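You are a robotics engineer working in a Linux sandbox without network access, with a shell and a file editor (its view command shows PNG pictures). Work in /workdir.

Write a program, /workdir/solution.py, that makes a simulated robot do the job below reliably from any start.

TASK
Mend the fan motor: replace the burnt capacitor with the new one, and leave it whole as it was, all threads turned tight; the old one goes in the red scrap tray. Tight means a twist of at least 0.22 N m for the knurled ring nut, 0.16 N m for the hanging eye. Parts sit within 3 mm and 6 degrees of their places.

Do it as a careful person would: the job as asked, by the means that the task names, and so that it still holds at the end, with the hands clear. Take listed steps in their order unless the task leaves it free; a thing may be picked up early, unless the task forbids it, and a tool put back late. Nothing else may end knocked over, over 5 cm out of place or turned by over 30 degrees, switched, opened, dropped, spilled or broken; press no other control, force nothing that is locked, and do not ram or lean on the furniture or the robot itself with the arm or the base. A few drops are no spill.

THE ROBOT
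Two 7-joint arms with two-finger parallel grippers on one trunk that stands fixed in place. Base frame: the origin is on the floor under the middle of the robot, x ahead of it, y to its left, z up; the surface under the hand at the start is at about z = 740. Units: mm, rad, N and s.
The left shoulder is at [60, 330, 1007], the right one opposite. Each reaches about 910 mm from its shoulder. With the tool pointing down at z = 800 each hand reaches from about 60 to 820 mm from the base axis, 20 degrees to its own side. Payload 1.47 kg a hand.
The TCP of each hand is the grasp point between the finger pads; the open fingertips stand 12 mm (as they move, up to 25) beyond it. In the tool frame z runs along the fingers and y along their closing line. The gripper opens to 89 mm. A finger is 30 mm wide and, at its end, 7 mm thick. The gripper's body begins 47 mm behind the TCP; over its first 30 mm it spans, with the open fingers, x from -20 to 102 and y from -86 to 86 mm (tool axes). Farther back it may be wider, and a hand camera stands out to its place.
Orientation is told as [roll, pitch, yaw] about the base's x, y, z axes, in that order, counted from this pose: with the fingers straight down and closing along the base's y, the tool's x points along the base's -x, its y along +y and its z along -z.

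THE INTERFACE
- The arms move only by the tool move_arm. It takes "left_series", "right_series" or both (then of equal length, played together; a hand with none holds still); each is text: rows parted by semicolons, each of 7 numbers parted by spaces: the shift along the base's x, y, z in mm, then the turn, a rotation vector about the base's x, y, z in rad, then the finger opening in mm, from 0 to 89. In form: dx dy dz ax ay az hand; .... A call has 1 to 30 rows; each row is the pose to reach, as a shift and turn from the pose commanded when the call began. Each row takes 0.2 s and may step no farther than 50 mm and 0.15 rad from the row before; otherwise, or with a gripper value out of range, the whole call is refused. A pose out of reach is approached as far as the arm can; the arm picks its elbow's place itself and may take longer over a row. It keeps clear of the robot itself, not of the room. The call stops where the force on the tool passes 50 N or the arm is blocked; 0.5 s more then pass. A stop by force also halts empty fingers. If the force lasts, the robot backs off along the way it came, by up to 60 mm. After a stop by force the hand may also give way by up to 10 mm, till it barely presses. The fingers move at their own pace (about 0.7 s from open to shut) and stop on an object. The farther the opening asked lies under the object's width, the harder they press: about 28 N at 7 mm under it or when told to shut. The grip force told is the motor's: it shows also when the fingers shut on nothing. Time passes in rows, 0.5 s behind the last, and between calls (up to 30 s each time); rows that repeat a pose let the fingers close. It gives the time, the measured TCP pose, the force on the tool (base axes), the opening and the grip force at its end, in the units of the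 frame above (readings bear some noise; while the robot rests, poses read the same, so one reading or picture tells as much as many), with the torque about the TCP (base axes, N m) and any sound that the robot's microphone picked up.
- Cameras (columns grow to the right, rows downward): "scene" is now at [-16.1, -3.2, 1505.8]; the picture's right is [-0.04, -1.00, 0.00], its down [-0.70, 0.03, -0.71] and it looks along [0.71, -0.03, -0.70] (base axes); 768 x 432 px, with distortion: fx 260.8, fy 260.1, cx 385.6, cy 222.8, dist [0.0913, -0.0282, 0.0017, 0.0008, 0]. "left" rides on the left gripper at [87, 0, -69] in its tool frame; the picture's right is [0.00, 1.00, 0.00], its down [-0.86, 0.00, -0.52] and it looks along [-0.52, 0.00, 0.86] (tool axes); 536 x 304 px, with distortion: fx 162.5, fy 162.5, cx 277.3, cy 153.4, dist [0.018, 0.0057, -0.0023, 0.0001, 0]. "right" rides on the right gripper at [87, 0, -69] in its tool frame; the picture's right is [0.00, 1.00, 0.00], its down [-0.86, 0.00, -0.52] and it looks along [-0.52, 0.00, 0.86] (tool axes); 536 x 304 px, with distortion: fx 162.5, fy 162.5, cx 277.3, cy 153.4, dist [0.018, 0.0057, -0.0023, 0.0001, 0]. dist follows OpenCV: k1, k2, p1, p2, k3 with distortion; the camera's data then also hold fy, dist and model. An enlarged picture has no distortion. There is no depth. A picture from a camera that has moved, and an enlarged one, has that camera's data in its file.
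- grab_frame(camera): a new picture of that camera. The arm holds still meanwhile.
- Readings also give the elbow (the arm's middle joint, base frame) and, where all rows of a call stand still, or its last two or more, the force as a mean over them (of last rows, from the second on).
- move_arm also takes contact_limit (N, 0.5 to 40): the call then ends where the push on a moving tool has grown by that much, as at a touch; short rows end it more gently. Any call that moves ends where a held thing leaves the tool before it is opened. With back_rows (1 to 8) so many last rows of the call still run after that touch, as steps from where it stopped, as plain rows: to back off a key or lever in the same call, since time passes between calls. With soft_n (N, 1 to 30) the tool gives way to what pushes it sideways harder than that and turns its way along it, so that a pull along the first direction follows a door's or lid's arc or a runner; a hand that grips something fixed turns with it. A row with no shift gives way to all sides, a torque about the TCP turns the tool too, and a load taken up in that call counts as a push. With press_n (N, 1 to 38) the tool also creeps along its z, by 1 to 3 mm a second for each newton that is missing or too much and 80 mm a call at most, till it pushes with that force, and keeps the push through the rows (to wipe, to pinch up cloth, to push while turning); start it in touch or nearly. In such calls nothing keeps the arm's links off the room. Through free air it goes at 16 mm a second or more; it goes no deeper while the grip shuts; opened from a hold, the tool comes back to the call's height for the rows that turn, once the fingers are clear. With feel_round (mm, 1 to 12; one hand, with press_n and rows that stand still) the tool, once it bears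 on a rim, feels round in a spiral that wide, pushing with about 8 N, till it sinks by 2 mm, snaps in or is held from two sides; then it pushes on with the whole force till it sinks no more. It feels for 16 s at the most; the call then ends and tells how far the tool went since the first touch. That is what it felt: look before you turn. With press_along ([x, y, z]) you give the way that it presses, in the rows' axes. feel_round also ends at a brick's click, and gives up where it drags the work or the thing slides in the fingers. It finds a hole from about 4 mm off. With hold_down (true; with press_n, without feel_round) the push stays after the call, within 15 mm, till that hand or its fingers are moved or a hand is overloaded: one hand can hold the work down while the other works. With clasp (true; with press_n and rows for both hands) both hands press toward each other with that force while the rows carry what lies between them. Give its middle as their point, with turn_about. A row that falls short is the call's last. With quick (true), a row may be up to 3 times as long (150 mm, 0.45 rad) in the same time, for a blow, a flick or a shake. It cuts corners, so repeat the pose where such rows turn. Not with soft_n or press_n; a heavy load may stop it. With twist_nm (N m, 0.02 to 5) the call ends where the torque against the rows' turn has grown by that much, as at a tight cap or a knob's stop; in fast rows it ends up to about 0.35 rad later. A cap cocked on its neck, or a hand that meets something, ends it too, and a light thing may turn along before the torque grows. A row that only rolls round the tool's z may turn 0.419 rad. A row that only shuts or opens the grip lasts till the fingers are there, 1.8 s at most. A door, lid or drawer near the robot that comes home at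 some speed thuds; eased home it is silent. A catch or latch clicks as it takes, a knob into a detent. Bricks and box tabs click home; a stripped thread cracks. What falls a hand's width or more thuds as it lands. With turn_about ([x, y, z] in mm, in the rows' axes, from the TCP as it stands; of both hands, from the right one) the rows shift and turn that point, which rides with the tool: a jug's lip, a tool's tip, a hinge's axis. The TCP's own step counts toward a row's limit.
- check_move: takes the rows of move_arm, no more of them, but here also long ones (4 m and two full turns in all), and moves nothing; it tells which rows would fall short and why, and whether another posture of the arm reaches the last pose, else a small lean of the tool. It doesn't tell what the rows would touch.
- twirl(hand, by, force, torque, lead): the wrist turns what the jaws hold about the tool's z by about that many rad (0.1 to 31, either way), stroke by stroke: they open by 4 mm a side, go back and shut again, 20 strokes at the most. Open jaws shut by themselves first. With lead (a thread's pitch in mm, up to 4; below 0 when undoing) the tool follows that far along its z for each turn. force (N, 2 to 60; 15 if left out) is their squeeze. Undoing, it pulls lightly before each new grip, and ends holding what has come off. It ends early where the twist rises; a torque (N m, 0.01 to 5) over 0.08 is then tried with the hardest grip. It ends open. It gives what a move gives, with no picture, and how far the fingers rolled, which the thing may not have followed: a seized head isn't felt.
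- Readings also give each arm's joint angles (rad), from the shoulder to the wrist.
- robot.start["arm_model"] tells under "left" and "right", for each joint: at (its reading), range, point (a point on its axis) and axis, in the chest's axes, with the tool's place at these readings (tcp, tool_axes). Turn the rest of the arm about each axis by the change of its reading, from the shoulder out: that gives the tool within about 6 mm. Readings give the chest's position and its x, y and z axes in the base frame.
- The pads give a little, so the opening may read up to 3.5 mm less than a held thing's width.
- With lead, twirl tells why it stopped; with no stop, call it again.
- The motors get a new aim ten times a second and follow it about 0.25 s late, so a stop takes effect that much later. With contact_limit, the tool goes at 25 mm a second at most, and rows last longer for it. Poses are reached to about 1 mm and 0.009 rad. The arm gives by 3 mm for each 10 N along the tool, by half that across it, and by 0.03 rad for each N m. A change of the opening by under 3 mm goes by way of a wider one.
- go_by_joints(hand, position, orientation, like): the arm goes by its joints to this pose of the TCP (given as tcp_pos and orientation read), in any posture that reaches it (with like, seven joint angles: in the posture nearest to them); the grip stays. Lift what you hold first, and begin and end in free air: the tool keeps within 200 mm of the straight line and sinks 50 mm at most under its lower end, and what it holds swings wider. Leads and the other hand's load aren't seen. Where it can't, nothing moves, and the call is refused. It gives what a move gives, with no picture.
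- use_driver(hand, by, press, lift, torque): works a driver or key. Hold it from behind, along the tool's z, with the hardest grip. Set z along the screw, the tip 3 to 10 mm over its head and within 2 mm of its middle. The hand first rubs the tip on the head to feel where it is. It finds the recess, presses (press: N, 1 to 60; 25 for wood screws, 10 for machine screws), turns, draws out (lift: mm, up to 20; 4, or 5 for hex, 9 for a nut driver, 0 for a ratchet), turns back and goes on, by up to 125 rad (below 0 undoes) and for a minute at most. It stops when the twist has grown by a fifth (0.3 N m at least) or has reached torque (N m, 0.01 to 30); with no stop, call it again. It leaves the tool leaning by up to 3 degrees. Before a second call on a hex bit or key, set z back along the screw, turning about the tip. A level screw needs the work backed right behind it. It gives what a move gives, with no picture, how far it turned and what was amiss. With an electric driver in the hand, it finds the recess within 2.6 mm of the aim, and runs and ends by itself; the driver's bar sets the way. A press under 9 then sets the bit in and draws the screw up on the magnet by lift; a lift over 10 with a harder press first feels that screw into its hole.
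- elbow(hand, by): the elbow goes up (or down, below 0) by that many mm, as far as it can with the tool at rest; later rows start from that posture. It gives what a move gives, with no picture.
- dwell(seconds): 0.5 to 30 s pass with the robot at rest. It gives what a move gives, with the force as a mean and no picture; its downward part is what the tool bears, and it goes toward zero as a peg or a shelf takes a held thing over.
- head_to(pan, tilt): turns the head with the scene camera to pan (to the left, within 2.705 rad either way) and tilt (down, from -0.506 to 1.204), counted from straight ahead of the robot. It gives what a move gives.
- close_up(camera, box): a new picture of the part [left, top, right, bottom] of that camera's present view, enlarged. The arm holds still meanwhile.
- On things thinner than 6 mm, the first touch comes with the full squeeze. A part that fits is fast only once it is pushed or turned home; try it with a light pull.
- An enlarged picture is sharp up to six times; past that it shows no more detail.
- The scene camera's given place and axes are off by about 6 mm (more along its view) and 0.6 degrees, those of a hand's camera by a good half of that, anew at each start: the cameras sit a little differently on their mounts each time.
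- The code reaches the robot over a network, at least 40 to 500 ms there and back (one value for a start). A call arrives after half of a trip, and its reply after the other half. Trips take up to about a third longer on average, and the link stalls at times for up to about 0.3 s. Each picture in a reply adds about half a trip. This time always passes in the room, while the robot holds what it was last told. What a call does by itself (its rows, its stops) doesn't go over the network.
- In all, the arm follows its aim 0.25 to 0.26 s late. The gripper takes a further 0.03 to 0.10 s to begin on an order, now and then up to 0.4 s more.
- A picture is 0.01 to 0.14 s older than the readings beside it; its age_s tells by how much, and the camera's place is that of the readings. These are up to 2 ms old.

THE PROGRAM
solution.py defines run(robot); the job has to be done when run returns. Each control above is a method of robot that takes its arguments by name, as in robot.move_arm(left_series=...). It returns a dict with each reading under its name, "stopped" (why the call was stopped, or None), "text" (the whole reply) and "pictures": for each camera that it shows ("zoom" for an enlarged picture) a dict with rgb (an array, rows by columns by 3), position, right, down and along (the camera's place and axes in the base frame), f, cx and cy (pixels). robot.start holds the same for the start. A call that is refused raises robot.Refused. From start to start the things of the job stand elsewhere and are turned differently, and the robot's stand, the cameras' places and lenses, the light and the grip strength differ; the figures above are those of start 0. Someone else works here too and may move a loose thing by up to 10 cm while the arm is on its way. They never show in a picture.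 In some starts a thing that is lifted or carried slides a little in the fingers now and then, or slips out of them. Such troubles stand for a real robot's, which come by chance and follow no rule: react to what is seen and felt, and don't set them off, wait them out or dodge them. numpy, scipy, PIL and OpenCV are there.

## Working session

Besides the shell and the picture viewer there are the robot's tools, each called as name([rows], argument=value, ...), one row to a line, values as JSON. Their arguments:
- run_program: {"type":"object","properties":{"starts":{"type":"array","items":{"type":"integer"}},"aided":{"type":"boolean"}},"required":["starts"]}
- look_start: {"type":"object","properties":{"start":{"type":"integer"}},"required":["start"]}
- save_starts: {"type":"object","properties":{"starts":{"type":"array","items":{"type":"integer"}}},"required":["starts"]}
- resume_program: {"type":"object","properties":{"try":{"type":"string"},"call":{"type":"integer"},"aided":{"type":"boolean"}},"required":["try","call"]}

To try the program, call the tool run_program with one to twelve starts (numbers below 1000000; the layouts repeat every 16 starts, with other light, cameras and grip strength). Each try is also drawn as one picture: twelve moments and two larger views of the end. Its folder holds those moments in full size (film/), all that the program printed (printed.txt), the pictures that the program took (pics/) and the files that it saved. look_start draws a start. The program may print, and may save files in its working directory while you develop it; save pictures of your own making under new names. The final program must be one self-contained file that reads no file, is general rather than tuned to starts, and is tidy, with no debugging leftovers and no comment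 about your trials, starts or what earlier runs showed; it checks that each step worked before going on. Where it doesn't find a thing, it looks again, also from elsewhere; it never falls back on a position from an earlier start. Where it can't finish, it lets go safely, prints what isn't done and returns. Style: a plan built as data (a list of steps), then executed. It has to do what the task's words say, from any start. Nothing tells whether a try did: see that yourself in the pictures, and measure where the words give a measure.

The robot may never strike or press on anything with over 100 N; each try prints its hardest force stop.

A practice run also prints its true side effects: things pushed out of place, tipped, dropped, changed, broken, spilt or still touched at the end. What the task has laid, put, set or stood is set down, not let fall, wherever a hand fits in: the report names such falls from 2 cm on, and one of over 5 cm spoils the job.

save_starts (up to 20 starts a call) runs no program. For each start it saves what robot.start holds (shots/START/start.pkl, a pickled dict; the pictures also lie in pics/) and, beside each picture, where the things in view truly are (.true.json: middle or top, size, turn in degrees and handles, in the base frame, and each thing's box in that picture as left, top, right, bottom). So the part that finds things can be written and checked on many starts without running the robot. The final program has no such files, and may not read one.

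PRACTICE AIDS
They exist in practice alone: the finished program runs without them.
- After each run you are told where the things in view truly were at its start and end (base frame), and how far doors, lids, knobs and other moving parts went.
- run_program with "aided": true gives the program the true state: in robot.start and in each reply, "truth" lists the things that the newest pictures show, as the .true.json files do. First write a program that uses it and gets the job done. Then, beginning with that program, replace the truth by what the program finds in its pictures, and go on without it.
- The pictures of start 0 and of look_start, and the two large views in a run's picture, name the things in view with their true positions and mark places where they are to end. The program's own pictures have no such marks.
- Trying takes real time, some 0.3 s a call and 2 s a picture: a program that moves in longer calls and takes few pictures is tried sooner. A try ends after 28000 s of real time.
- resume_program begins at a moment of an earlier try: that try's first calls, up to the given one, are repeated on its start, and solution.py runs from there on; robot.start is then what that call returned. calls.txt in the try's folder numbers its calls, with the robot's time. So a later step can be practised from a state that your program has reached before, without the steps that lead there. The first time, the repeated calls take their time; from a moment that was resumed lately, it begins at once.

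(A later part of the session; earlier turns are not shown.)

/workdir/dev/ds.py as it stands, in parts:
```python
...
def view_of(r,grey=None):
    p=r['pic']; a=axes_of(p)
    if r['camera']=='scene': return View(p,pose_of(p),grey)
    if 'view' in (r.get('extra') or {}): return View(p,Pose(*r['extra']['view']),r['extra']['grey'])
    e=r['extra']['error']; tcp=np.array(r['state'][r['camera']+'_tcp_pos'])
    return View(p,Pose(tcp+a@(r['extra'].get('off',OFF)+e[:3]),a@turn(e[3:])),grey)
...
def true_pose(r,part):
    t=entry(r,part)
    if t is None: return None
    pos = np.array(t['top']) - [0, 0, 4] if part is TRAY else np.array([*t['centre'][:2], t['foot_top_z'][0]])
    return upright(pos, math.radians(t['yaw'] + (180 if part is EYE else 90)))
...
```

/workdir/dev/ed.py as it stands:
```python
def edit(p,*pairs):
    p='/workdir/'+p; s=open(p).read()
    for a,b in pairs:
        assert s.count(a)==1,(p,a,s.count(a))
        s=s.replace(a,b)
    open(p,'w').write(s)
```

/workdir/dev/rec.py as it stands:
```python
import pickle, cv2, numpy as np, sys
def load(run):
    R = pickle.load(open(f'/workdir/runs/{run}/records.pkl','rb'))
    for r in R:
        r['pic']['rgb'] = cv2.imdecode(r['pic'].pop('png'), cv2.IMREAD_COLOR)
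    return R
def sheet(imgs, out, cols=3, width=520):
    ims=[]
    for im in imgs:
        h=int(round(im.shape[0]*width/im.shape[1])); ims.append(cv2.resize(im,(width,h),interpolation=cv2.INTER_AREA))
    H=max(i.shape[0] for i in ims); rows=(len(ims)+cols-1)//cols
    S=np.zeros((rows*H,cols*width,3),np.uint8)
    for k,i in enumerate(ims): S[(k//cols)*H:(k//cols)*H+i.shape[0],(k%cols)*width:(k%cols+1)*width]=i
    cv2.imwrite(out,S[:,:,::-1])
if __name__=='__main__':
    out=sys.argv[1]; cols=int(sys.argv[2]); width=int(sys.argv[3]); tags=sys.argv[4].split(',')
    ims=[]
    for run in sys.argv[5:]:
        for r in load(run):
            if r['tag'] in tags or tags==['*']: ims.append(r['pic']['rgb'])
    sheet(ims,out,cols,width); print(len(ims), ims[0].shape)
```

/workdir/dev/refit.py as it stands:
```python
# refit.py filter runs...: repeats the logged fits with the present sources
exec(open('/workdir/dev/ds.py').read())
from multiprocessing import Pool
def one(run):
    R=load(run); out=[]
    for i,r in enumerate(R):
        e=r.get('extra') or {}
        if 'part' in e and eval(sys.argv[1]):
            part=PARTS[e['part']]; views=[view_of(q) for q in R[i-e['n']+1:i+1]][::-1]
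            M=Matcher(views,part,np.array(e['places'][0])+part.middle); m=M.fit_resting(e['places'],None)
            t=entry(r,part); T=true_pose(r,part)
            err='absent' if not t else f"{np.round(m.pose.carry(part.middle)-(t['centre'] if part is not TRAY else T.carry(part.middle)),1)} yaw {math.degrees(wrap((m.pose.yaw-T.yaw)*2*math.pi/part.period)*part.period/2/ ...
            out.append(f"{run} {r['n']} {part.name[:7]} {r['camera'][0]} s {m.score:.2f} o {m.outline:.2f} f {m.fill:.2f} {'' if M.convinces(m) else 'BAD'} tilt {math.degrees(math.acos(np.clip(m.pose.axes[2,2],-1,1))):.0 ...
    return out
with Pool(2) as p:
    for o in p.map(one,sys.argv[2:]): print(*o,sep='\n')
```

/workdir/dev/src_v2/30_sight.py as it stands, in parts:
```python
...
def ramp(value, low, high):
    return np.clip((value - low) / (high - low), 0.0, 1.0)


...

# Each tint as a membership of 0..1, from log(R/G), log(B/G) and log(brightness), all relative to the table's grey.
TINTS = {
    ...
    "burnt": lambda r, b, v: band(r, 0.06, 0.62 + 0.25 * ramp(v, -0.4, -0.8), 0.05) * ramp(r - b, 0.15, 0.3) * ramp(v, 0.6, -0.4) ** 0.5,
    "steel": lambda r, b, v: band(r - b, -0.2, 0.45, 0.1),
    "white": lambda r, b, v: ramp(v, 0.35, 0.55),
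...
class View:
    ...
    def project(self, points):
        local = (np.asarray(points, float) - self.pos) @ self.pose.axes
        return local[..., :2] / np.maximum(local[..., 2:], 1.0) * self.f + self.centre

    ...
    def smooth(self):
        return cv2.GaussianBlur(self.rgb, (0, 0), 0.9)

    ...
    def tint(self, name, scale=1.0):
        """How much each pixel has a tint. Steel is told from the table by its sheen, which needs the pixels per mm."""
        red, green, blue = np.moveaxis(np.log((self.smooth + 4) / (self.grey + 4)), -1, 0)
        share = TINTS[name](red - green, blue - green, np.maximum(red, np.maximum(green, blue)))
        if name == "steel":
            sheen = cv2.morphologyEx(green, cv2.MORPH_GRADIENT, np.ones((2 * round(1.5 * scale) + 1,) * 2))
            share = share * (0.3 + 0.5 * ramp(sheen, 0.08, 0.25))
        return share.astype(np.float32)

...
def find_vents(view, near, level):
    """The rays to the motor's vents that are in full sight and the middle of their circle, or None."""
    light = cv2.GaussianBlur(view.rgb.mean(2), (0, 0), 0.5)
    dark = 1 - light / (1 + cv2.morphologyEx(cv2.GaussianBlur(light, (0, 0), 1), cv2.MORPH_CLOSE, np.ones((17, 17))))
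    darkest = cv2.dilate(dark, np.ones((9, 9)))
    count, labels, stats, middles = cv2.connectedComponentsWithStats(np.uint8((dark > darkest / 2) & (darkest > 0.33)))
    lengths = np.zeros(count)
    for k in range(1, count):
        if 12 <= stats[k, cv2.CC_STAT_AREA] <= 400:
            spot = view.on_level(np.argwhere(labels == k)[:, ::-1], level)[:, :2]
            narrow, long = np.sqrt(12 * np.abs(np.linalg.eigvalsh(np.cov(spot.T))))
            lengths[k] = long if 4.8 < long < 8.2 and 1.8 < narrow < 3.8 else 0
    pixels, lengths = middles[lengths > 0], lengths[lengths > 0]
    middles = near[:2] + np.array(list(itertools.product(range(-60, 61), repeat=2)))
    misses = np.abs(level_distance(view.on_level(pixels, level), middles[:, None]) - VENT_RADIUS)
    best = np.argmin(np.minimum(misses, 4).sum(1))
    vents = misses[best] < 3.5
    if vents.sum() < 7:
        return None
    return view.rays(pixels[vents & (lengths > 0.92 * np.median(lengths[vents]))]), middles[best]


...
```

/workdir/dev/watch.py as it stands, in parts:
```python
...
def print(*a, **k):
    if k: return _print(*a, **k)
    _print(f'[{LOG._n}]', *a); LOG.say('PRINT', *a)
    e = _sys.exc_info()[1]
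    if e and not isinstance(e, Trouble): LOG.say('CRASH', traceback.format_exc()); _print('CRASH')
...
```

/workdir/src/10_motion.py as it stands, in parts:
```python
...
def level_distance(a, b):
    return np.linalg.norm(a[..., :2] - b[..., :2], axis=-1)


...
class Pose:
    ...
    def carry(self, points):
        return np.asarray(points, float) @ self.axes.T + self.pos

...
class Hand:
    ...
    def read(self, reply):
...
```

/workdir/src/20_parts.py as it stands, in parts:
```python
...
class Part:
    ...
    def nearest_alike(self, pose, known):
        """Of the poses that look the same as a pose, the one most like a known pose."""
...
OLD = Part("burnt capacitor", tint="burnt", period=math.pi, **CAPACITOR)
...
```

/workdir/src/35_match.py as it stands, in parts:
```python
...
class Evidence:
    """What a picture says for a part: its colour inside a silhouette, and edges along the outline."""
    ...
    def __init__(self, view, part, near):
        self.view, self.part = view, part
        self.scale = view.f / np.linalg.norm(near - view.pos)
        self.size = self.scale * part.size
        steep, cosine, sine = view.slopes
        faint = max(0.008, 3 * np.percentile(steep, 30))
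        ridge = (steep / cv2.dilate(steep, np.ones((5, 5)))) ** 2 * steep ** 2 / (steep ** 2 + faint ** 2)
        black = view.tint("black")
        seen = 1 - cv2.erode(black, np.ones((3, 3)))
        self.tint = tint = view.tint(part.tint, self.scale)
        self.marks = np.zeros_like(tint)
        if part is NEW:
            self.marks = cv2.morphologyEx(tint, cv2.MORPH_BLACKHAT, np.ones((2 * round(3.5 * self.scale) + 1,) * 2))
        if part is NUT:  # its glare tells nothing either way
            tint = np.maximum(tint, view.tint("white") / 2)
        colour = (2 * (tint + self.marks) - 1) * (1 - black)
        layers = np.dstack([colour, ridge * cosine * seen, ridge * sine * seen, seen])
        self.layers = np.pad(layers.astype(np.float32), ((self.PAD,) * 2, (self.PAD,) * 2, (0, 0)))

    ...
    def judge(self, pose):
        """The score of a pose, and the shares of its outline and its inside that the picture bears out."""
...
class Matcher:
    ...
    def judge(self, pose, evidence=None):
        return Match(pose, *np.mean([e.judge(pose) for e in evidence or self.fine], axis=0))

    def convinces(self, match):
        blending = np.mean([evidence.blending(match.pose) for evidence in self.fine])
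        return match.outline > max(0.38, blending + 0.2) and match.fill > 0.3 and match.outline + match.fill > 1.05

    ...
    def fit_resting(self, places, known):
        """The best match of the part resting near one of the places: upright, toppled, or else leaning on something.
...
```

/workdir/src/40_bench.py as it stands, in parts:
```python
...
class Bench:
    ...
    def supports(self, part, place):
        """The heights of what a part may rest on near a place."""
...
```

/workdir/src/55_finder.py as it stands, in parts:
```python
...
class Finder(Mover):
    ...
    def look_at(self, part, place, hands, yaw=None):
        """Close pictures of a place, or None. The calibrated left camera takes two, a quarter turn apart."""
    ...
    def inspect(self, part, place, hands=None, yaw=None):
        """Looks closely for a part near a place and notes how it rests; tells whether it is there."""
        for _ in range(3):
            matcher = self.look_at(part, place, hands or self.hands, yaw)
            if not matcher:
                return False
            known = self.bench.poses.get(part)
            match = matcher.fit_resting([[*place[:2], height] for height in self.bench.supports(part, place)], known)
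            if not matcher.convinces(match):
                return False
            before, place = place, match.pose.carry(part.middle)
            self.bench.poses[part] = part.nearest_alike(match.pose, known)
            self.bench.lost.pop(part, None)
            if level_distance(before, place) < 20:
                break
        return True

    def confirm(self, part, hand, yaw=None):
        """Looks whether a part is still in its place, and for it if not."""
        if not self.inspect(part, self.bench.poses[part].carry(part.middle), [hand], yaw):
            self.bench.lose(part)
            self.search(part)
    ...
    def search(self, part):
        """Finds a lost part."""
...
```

View /tmp/a.png

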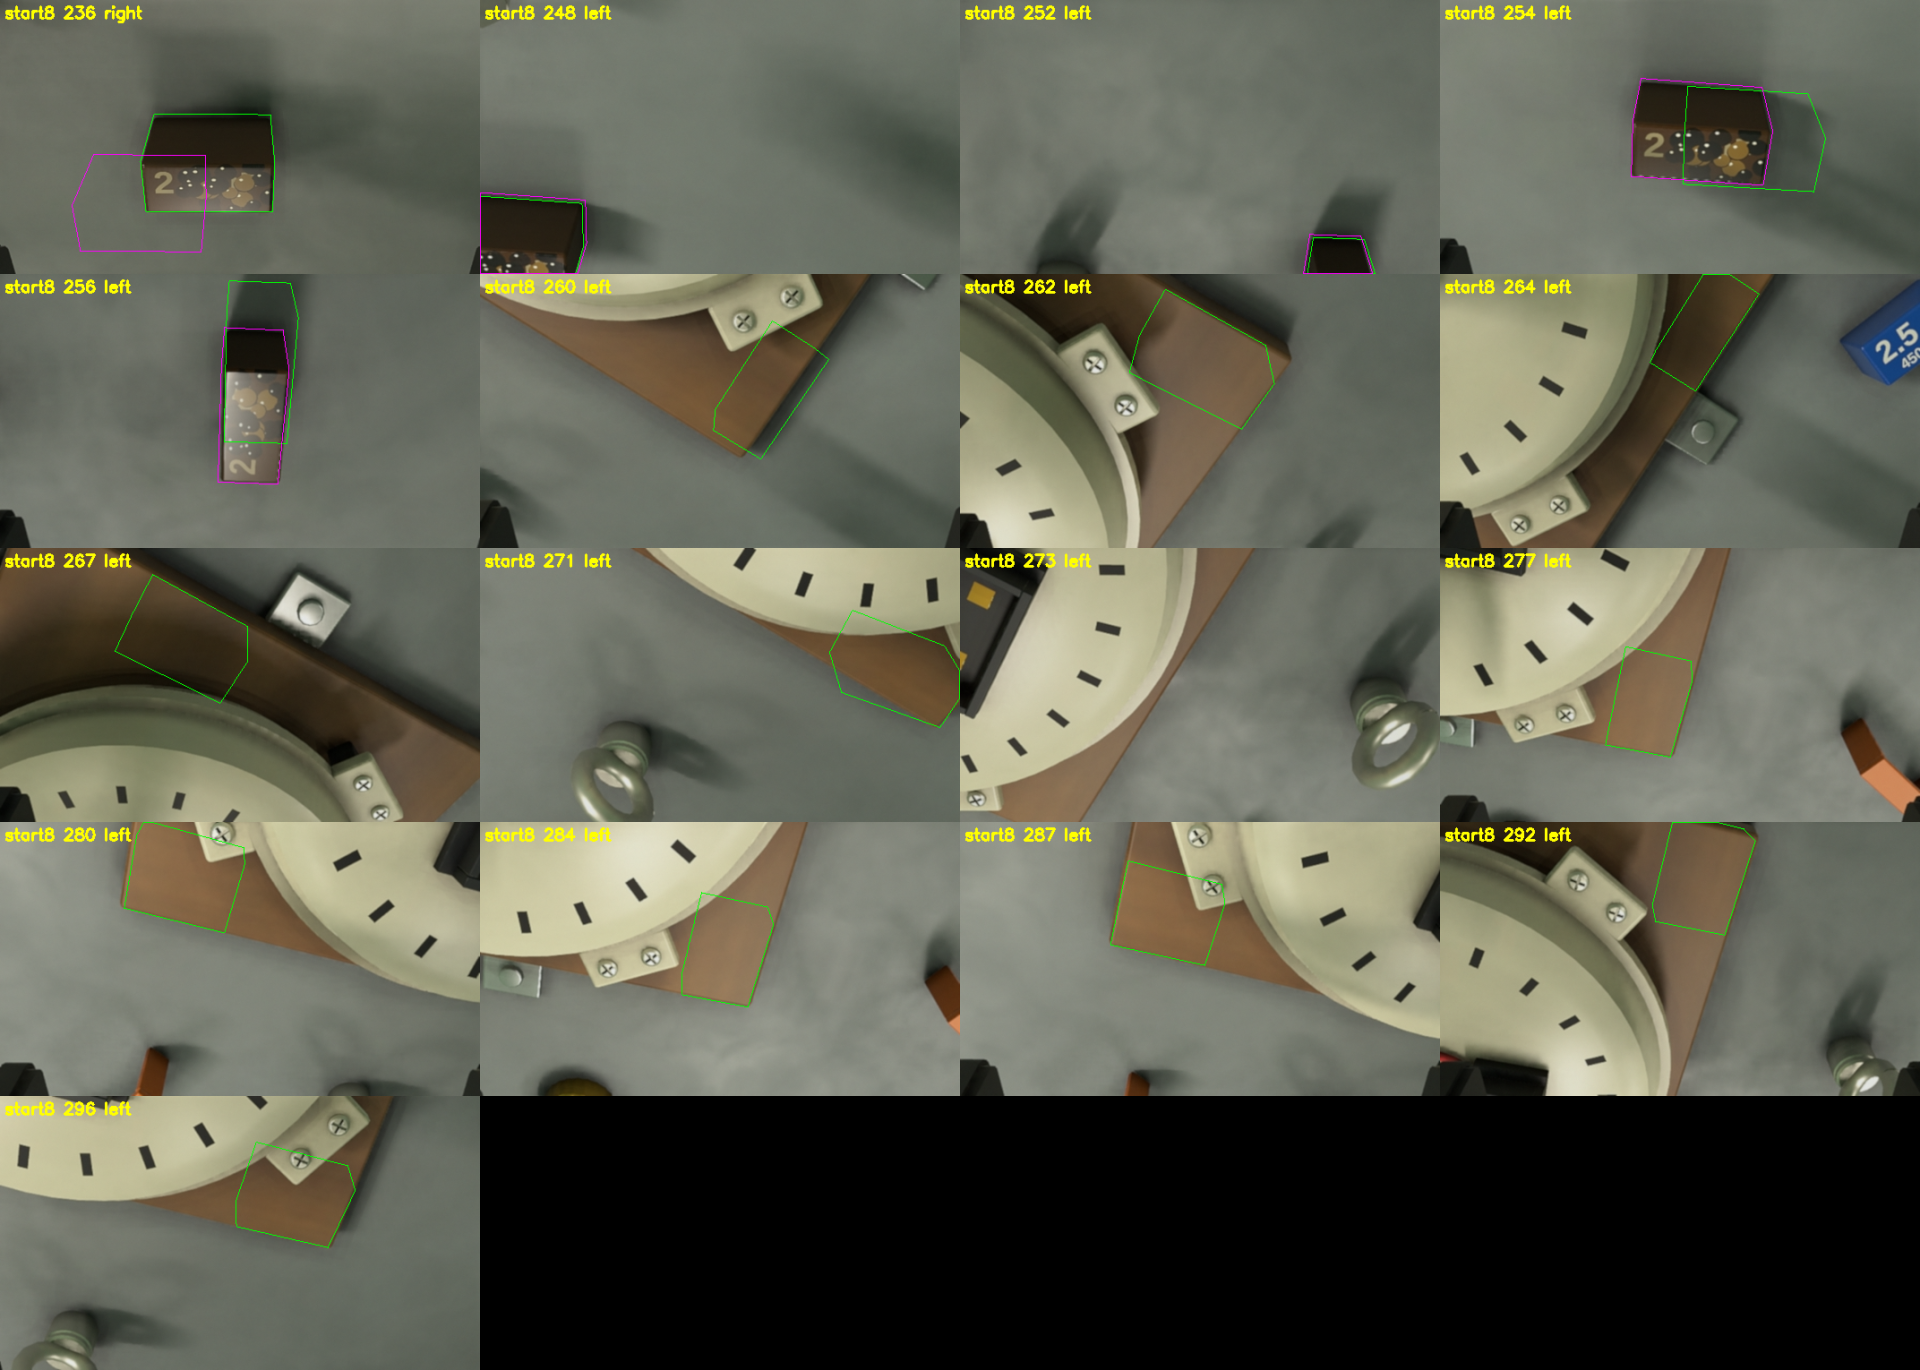

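```bash
cd /workdir && cat > /tmp/t.py <<'EOF'
exec(open('/workdir/dev/ds.py').read())
R=load('032_start8'); ims=[]
for n in (254,256,236):
    r=next(r for r in R if r['n']==n); v=view_of(r); T=true_pose(r,OLD)
    e=Evidence(v,OLD,T.pos); print(n,v.grey,np.round(e.judge(T),2))
    L=e.layers[200:-200,200:-200]
    ims+= [np.uint8(v.rgb), np.uint8(np.dstack([(L[...,0]+1)*127]*3)), np.uint8(np.dstack([np.hypot(L[...,1],L[...,2])*255]*3))]
    for p in ([0,0,28],[0,-15,28],[0,15,28],[9,0,14],[-9,0,14],[0,19,14],[0,-19,14]):
        px=np.round(v.project(T.carry(p))).astype(int); c=v.smooth[px[1],px[0]]; l=np.log((c+4)/(v.grey+4)); print('  ',p,np.round(c),np.round([l[0]-l[1],l[2]-l[1],l.max()],2))
sheet(ims,'/tmp/a.png',3,536)
EOF
OMP_NUM_THREADS=1 python3 /tmp/t.py
```

```text
254 [106. 113. 101.] [1.07 0.44 0.73]
   [0, 0, 28] [58. 55. 45.] [ 0.11 -0.07 -0.58]
   [0, -15, 28] [71. 55. 37.] [ 0.3  -0.27 -0.38]
   [0, 15, 28] [115. 105.  76.] [ 0.15 -0.2   0.08]
   [9, 0, 14] [37. 31. 20.] [ 0.22 -0.27 -1.  ]
   [-9, 0, 14] [91. 78. 52.] [ 0.21 -0.27 -0.15]
   [0, 19, 14] [71. 54. 37.] [ 0.33 -0.24 -0.38]
   [0, -19, 14] [56. 42. 23.] [ 0.34 -0.42 -0.6 ]
256 [106. 113. 101.] [-0.18  0.44  0.37]
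   [0, 0, 28] [124. 120. 110.] [0.1  0.03 0.15]
   [0, -15, 28] [121. 111.  98.] [ 0.15 -0.01  0.13]
   [0, 15, 28] [150. 140. 116.] [ 0.13 -0.07  0.34]
   [9, 0, 14] [82. 80. 72.] [ 0.08  0.   -0.25]
   [-9, 0, 14] [83. 79. 72.] [ 0.11  0.02 -0.23]
   [0, 19, 14] [125. 117. 105.] [0.12 0.   0.16]
   [0, -19, 14] [21. 19. 11.] [ 0.16 -0.33 -1.49]
236 [129. 132. 118.] [-2.38 -0.03  0.14]
   [0, 0, 28] [103. 108.  94.] [-0.02 -0.02 -0.2 ]
   [0, -15, 28] [102. 104.  93.] [ 0.    0.   -0.23]
   [0, 15, 28] [104. 107.  95.] [-0.01 -0.01 -0.2 ]
   [9, 0, 14] [86. 79. 63.] [ 0.11 -0.11 -0.39]
   [-9, 0, 14] [101. 104.  92.] [-0.   -0.01 -0.23]
   [0, 19, 14] [106. 109.  96.] [-0.01 -0.02 -0.18]
   [0, -19, 14] [117. 110. 100.] [ 0.09  0.02 -0.09]
```

View /tmp/a.png

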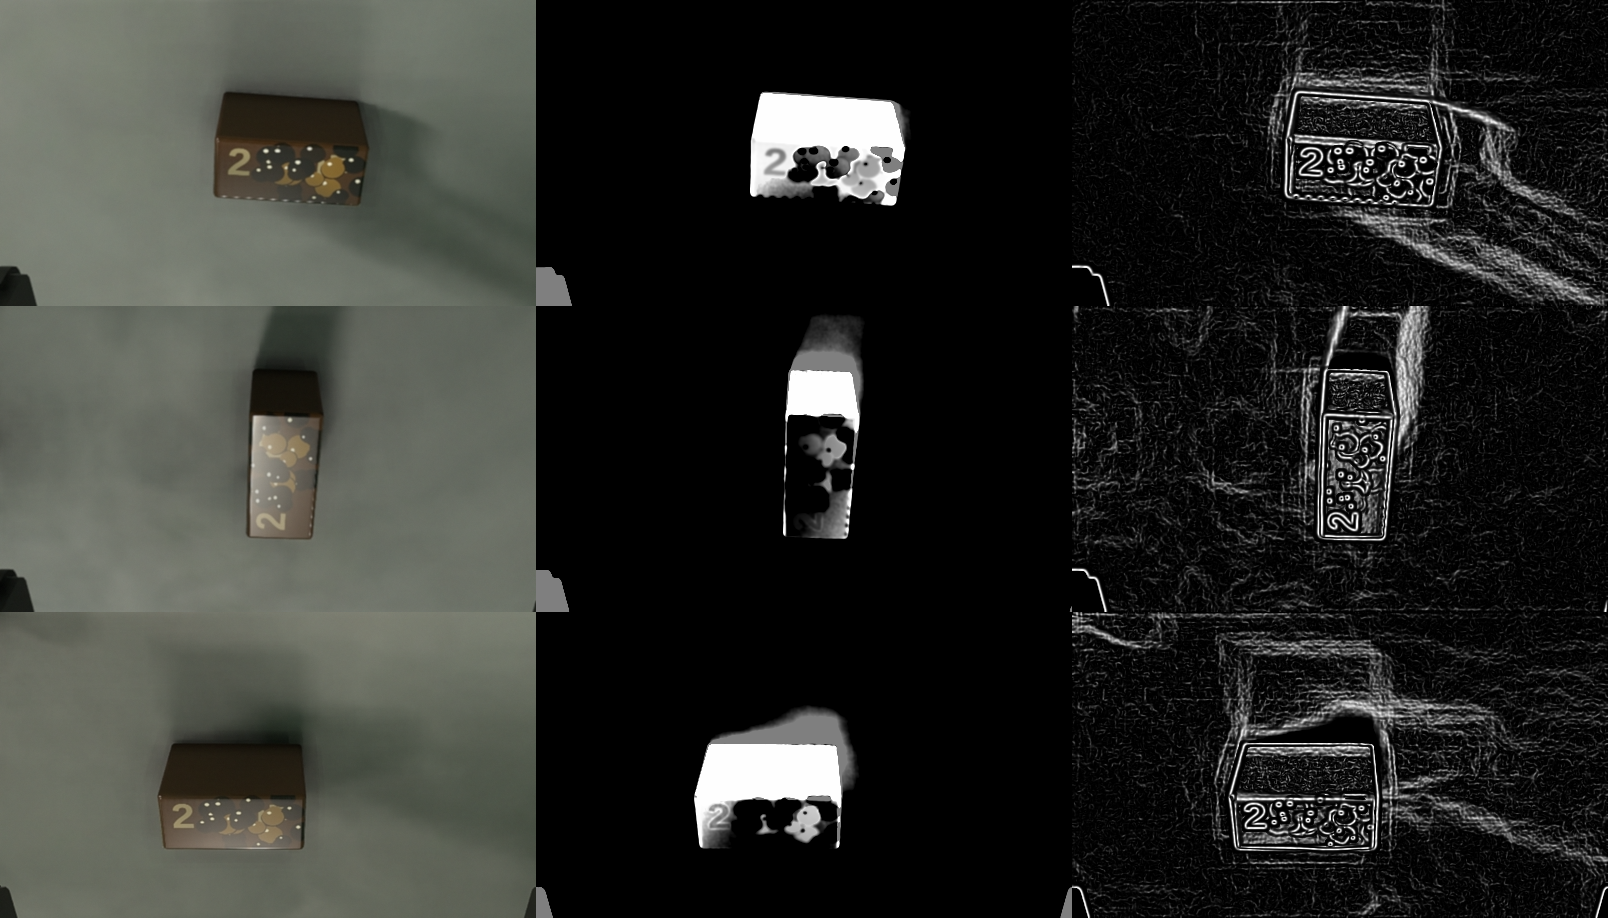

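```bash
cd /workdir && export OMP_NUM_THREADS=1 && RUNS=$(ls runs | grep "^02[2-57]\|^032") && (timeout 280 python3 dev/refit.py "e['part']=='burnt capacitor'" $RUNS > /tmp/old.txt); cat > /tmp/e.py <<'EOF'
exec(open('/workdir/dev/ed.py').read())
edit('src/35_match.py',
('''cv2.MORPH_BLACKHAT, np.ones((2 * round(3.5 * self.scale) + 1,) * 2))
''','''cv2.MORPH_BLACKHAT, square(3.5 * self.scale))
        if part is OLD:  # its top is mottled rather than brown
            mottled = cv2.morphologyEx(ramp(steep, 0.012, 0.03), cv2.MORPH_CLOSE, square(3 * self.scale))
            tint = np.maximum(tint, 0.8 * cv2.morphologyEx(mottled, cv2.MORPH_OPEN, square(4 * self.scale)))
'''),
('cv2.dilate(steep, np.ones((5, 5)))','cv2.dilate(steep, square(2))'),
('cv2.erode(black, np.ones((3, 3)))','cv2.erode(black, square(1))'))
edit('src/30_sight.py',
('''# Each tint as a membership''','''def square(reach):
    return np.ones((2 * round(reach) + 1,) * 2)


# Each tint as a membership'''),
('np.ones((2 * round(1.5 * scale) + 1,) * 2)','square(1.5 * scale)'),
('np.ones((17, 17))','square(8)'),('np.ones((9, 9))','square(4)'))
edit('src/55_finder.py',
('''        for _ in range(3):
            matcher = self.look_at(part, place, hands or self.hands, yaw)
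            if not matcher:
                return False
            known = self.bench.poses.get(part)
            match = matcher.fit_resting([[*place[:2], height] for height in self.bench.supports(part, place)], known)
            if not matcher.convinces(match):
                return False
            before, place = place, match.pose.carry(part.middle)
            self.bench.poses[part] = part.nearest_alike(match.pose, known)
            self.bench.lost.pop(part, None)
            if level_distance(before, place) < 20:
                break
        return True
''','''        known = self.bench.poses.get(part)
        for _ in range(3):
            matcher = self.look_at(part, place, hands or self.hands, yaw)
            if not matcher:
                return False
            match = matcher.fit_resting([[*place[:2], height] for height in self.bench.supports(part, place)], known)
            if not matcher.convinces(match):
                return False
            before, place = place, match.pose.carry(part.middle)
            if level_distance(before, place) < 20:
                break
        self.bench.poses[part] = part.nearest_alike(match.pose, known)
        self.bench.lost.pop(part, None)
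        return True
'''))
EOF
python3 /tmp/e.py; timeout 280 python3 dev/refit.py "e['part']=='burnt capacitor'" $RUNS > /tmp/new.txt; wc -l /tmp/old.txt /tmp/new.txt
```

```text
  132 /tmp/old.txt
  132 /tmp/new.txt
  264 total
```

```bash
cd /workdir && cat > dev/cmp.py <<'EOF'
import re,sys,numpy as np
def parse(l):
    m=re.search(r's (\S+) o (\S+) f (\S+) (BAD)? ?tilt (\d+) (?:\[([^\]]*)\] yaw (\S+) truetilt (\S+)|absent)',l)
    e=np.abs([float(v) for v in m.group(6).split()]).max() if m.group(6) else 99
    return dict(s=float(m.group(1)),o=float(m.group(2)),f=float(m.group(3)),bad=bool(m.group(4)),tilt=int(m.group(5)),e=e,tt=m.group(8))
A=[l for l in open(sys.argv[1]) if l.strip()];B=[l for l in open(sys.argv[2]) if l.strip()]
ok=[[],[]]
for a,b in zip(A,B):
    p,q=parse(a),parse(b)
    if not p['bad'] and not q['bad'] and p['e']<6 and q['e']<6: ok[0].append([p['s'],p['o'],p['f'],p['e']]); ok[1].append([q['s'],q['o'],q['f'],q['e']])
    if p['bad']!=q['bad'] or (not q['bad'] and (q['e']>5 or abs(p['tilt']-q['tilt'])>10)) or (q['bad'] and q['e']<8):
        print(' '.join(a.split()[:2]+a.split()[4:5]),*[f"| s{r['s']} o{r['o']} f{r['f']} {'BAD' if r['bad'] else 'ok'} t{r['tilt']} e{r['e']:.1f}" for r in (p,q)],'tt',q['tt'])
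for o in ok: print(len(o),'mean',np.round(np.mean(o,0),2),'min',np.min(o,0))
EOF
python3 dev/cmp.py /tmp/old.txt /tmp/new.txt
```

```text
022_start40 215 r | s0.98 o0.5 f0.7 ok t0 e4.5 | s1.66 o0.55 f0.86 ok t90 e4.9 tt 0
022_start43 216 r | s1.45 o0.67 f0.79 ok t90 e6.3 | s1.7 o0.67 f0.87 ok t90 e6.3 tt 0
022_start45 238 r | s1.82 o0.75 f0.81 ok t0 e7.2 | s2.1 o0.76 f0.89 ok t0 e7.3 tt 0
023_start49 223 r | s1.87 o0.53 f0.82 ok t0 e99.0 | s1.88 o0.53 f0.82 ok t0 e99.0 tt None
023_start49 225 r | s0.77 o0.42 f0.69 ok t0 e99.0 | s1.15 o0.48 f0.71 ok t90 e99.0 tt None
023_start49 243 r | s2.14 o0.75 f0.92 ok t0 e6.3 | s2.17 o0.75 f0.93 ok t0 e6.3 tt 90
023_start49 258 r | s1.8 o0.62 f0.84 ok t0 e5.6 | s2.01 o0.62 f0.9 ok t0 e5.7 tt 90
023_start52 229 l | s0.52 o0.55 f0.84 ok t4 e1.7 | s-0.21 o0.36 f0.42 BAD t7 e58.0 tt 0
023_start56 231 r | s2.19 o0.51 f0.9 ok t0 e99.0 | s2.42 o0.47 f0.9 ok t90 e99.0 tt None
023_start56 233 r | s0.98 o0.41 f0.77 ok t0 e99.0 | s1.37 o0.47 f0.77 ok t90 e99.0 tt None
023_start56 253 r | s2.08 o0.78 f0.94 ok t0 e6.2 | s2.11 o0.78 f0.95 ok t0 e6.3 tt 90
023_start56 289 r | s2.32 o0.85 f0.98 ok t90 e4.7 | s2.32 o0.74 f0.96 ok t0 e7.2 tt 90
023_start56 310 r | s2.22 o0.67 f0.95 ok t0 e7.6 | s2.23 o0.67 f0.95 ok t0 e7.6 tt 90
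023_start56 326 r | s1.57 o0.61 f0.79 ok t0 e7.9 | s1.71 o0.6 f0.84 ok t0 e8.0 tt 90
025_start29 283 r | s1.25 o0.62 f0.7 ok t0 e5.2 | s1.96 o0.62 f0.89 ok t90 e1.8 tt 90
025_start35 222 r | s1.15 o0.55 f0.73 ok t90 e4.8 | s1.54 o0.49 f0.88 ok t0 e2.2 tt 0
025_start35 236 l | s-0.09 o0.72 f0.0 BAD t0 e99.0 | s0.24 o0.72 f0.4 ok t0 e99.0 tt None
025_start35 259 r | s1.74 o0.66 f0.84 ok t0 e5.2 | s1.99 o0.66 f0.9 ok t90 e0.2 tt 90
025_start35 277 r | s0.96 o0.51 f0.68 ok t0 e5.2 | s1.77 o0.56 f0.87 ok t90 e0.3 tt 90
025_start41 220 r | s1.29 o0.62 f0.72 ok t90 e4.9 | s1.59 o0.55 f0.88 ok t0 e2.9 tt 0
025_start57 262 l | s0.74 o0.43 f0.67 ok t90 e99.0 | s0.74 o0.43 f0.67 ok t90 e99.0 tt None
027_start64 202 r | s1.32 o0.65 f0.72 ok t90 e6.2 | s1.5 o0.57 f0.85 ok t0 e5.2 tt 0
027_start68 208 l | s1.28 o0.54 f0.86 ok t0 e1.0 | s1.46 o0.47 f0.89 ok t0 e6.0 tt 0
032_start0 220 r | s1.45 o0.62 f0.79 ok t90 e4.8 | s1.5 o0.59 f0.86 ok t0 e3.1 tt 0
032_start0 235 r | s1.33 o0.58 f0.75 ok t0 e5.0 | s1.68 o0.59 f0.85 ok t0 e5.1 tt 0
032_start11 203 r | s1.02 o0.53 f0.72 ok t0 e2.3 | s1.54 o0.57 f0.87 ok t90 e4.6 tt 0
032_start5 214 r | s1.19 o0.52 f0.75 ok t0 e2.0 | s1.8 o0.58 f0.9 ok t90 e4.8 tt 0
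032_start8 236 r | s0.97 o0.72 f0.63 ok t0 e24.8 | s1.89 o0.68 f0.88 ok t0 e23.6 tt 0
032_start8 252 l | s0.54 o0.44 f0.9 ok t0 e1.7 | s0.18 o0.33 f0.57 BAD t0 e12.8 tt 0
032_start8 256 l | s-0.29 o0.34 f0.39 BAD t0 e13.6 | s1.45 o0.57 f0.86 ok t0 e1.1 tt 0
032_start9 234 r | s1.33 o0.55 f0.77 ok t0 e5.3 | s1.61 o0.55 f0.86 ok t0 e5.3 tt 0
82 mean [1.55 0.67 0.8  2.2 ] min [0.6  0.5  0.53 0.2 ]
82 mean [1.85 0.67 0.89 2.03] min [0.96 0.49 0.68 0.2 ]
```

```bash
cd /workdir && export OMP_NUM_THREADS=1 && cat > /tmp/e.py <<'EOF'
exec(open('/workdir/dev/ed.py').read())
edit('src/35_match.py',
('''0.8 * cv2.morphologyEx(mottled, cv2.MORPH_OPEN, square(4 * self.scale)))''','''0.7 * view.tint("warm") * cv2.morphologyEx(mottled, cv2.MORPH_OPEN, square(4 * self.scale)))'''))
edit('src/30_sight.py',
('''    "steel": lambda''','''    "warm": lambda r, b, v: ramp(r - b, 0.0, 0.07),
    "steel": lambda'''))
EOF
python3 /tmp/e.py; RUNS=$(ls runs | grep "^02[2-57]\|^032"); timeout 400 python3 dev/refit.py "e['part']=='burnt capacitor'" $RUNS > /tmp/new.txt; python3 dev/cmp.py /tmp/old.txt /tmp/new.txt | grep -v " r |"; python3 dev/fits.py /tmp/a.png 4 "e['part']=='burnt capacitor' and (r['n'],run[-2:]) in ((236,'35'),(262,'57'),(208,'68'),(229,'52'))" 025_start35 025_start57 027_start68 023_start52
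```

```text
023_start52 229 l | s0.52 o0.55 f0.84 ok t4 e1.7 | s-0.31 o0.45 f0.33 BAD t3 e58.4 tt 0
025_start57 262 l | s0.74 o0.43 f0.67 ok t90 e99.0 | s0.74 o0.43 f0.67 ok t90 e99.0 tt None
027_start68 208 l | s1.28 o0.54 f0.86 ok t0 e1.0 | s1.34 o0.48 f0.84 ok t0 e6.0 tt 0
032_start8 256 l | s-0.29 o0.34 f0.39 BAD t0 e13.6 | s1.25 o0.57 f0.78 ok t0 e1.2 tt 0
032_start8 262 l | s1.0 o0.42 f0.74 BAD t0 e99.0 | s1.36 o0.58 f0.88 ok t7 e99.0 tt None
83 mean [1.53 0.67 0.8  2.19] min [0.54 0.44 0.53 0.2 ]
83 mean [1.76 0.66 0.87 2.08] min [0.57 0.44 0.65 0.2 ]
8
```

View /tmp/a.png

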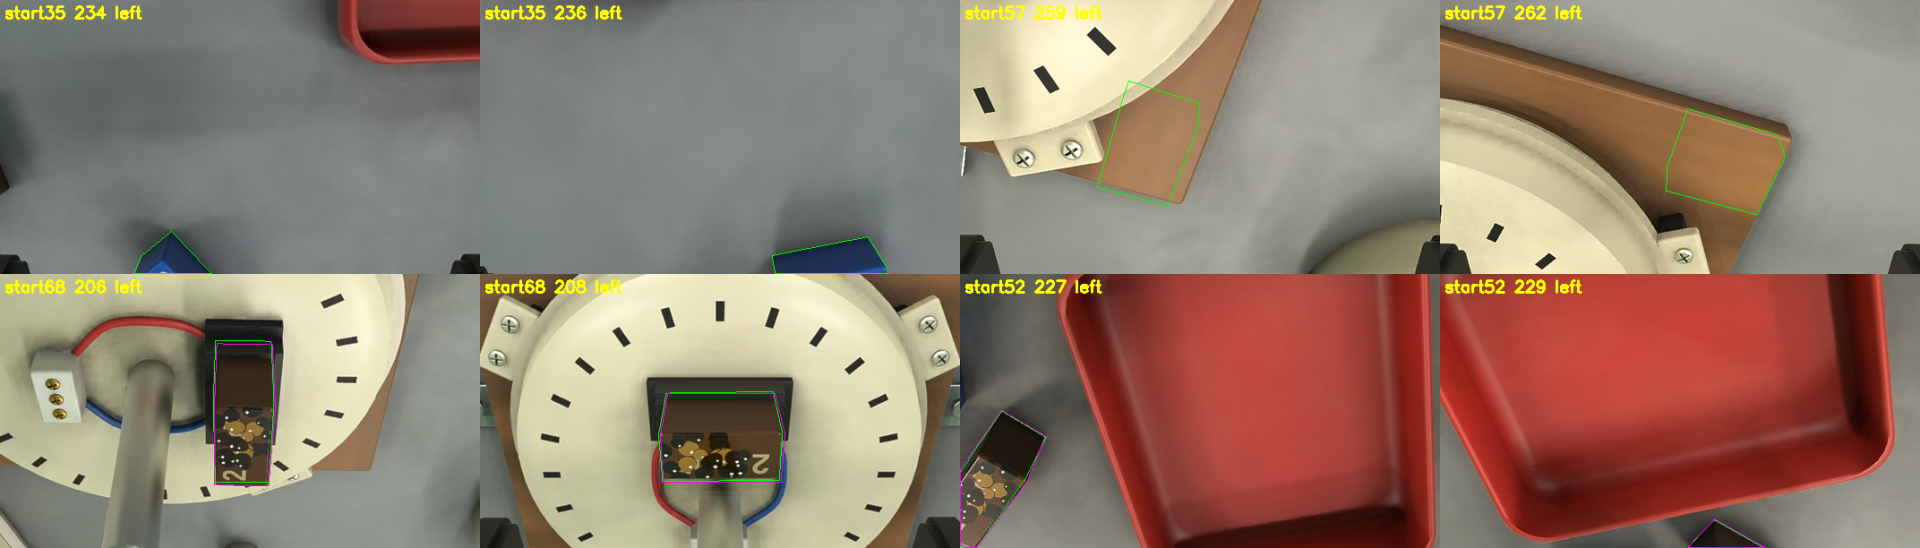

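```bash
cd /workdir && cat build.sh && wc -l src/*.py && ls runs | tail -30
```

```text
#!/bin/bash
# build.sh [dev files...]: concatenates the sources and the given dev files into solution.py
cd /workdir; cat src/*.py "$@" > solution.py; python3 -m pyflakes solution.py 2>/dev/null | grep -v "LOG\|redefinition"; python3 -c "import ast;ast.parse(open('solution.py').read())"; wc -l solution.py
  282 src/10_motion.py
  137 src/20_parts.py
  175 src/30_sight.py
  156 src/35_match.py
  153 src/40_bench.py
   84 src/50_mover.py
  194 src/55_finder.py
  171 src/60_handler.py
  218 src/70_job.py
   48 src/80_plan.py
 1618 total
026_start66
026_start67
026_start68
026_start69
026_start70
026_start71
026_start72
026_start73
026_start74
026_start75
027_start64
027_start68
027_start74
028_start74
029_start74
030_start74
031_start74
032_start0
032_start1
032_start10
032_start11
032_start14
032_start2
032_start3
032_start4
032_start5
032_start6
032_start8
032_start9
033_start1
```

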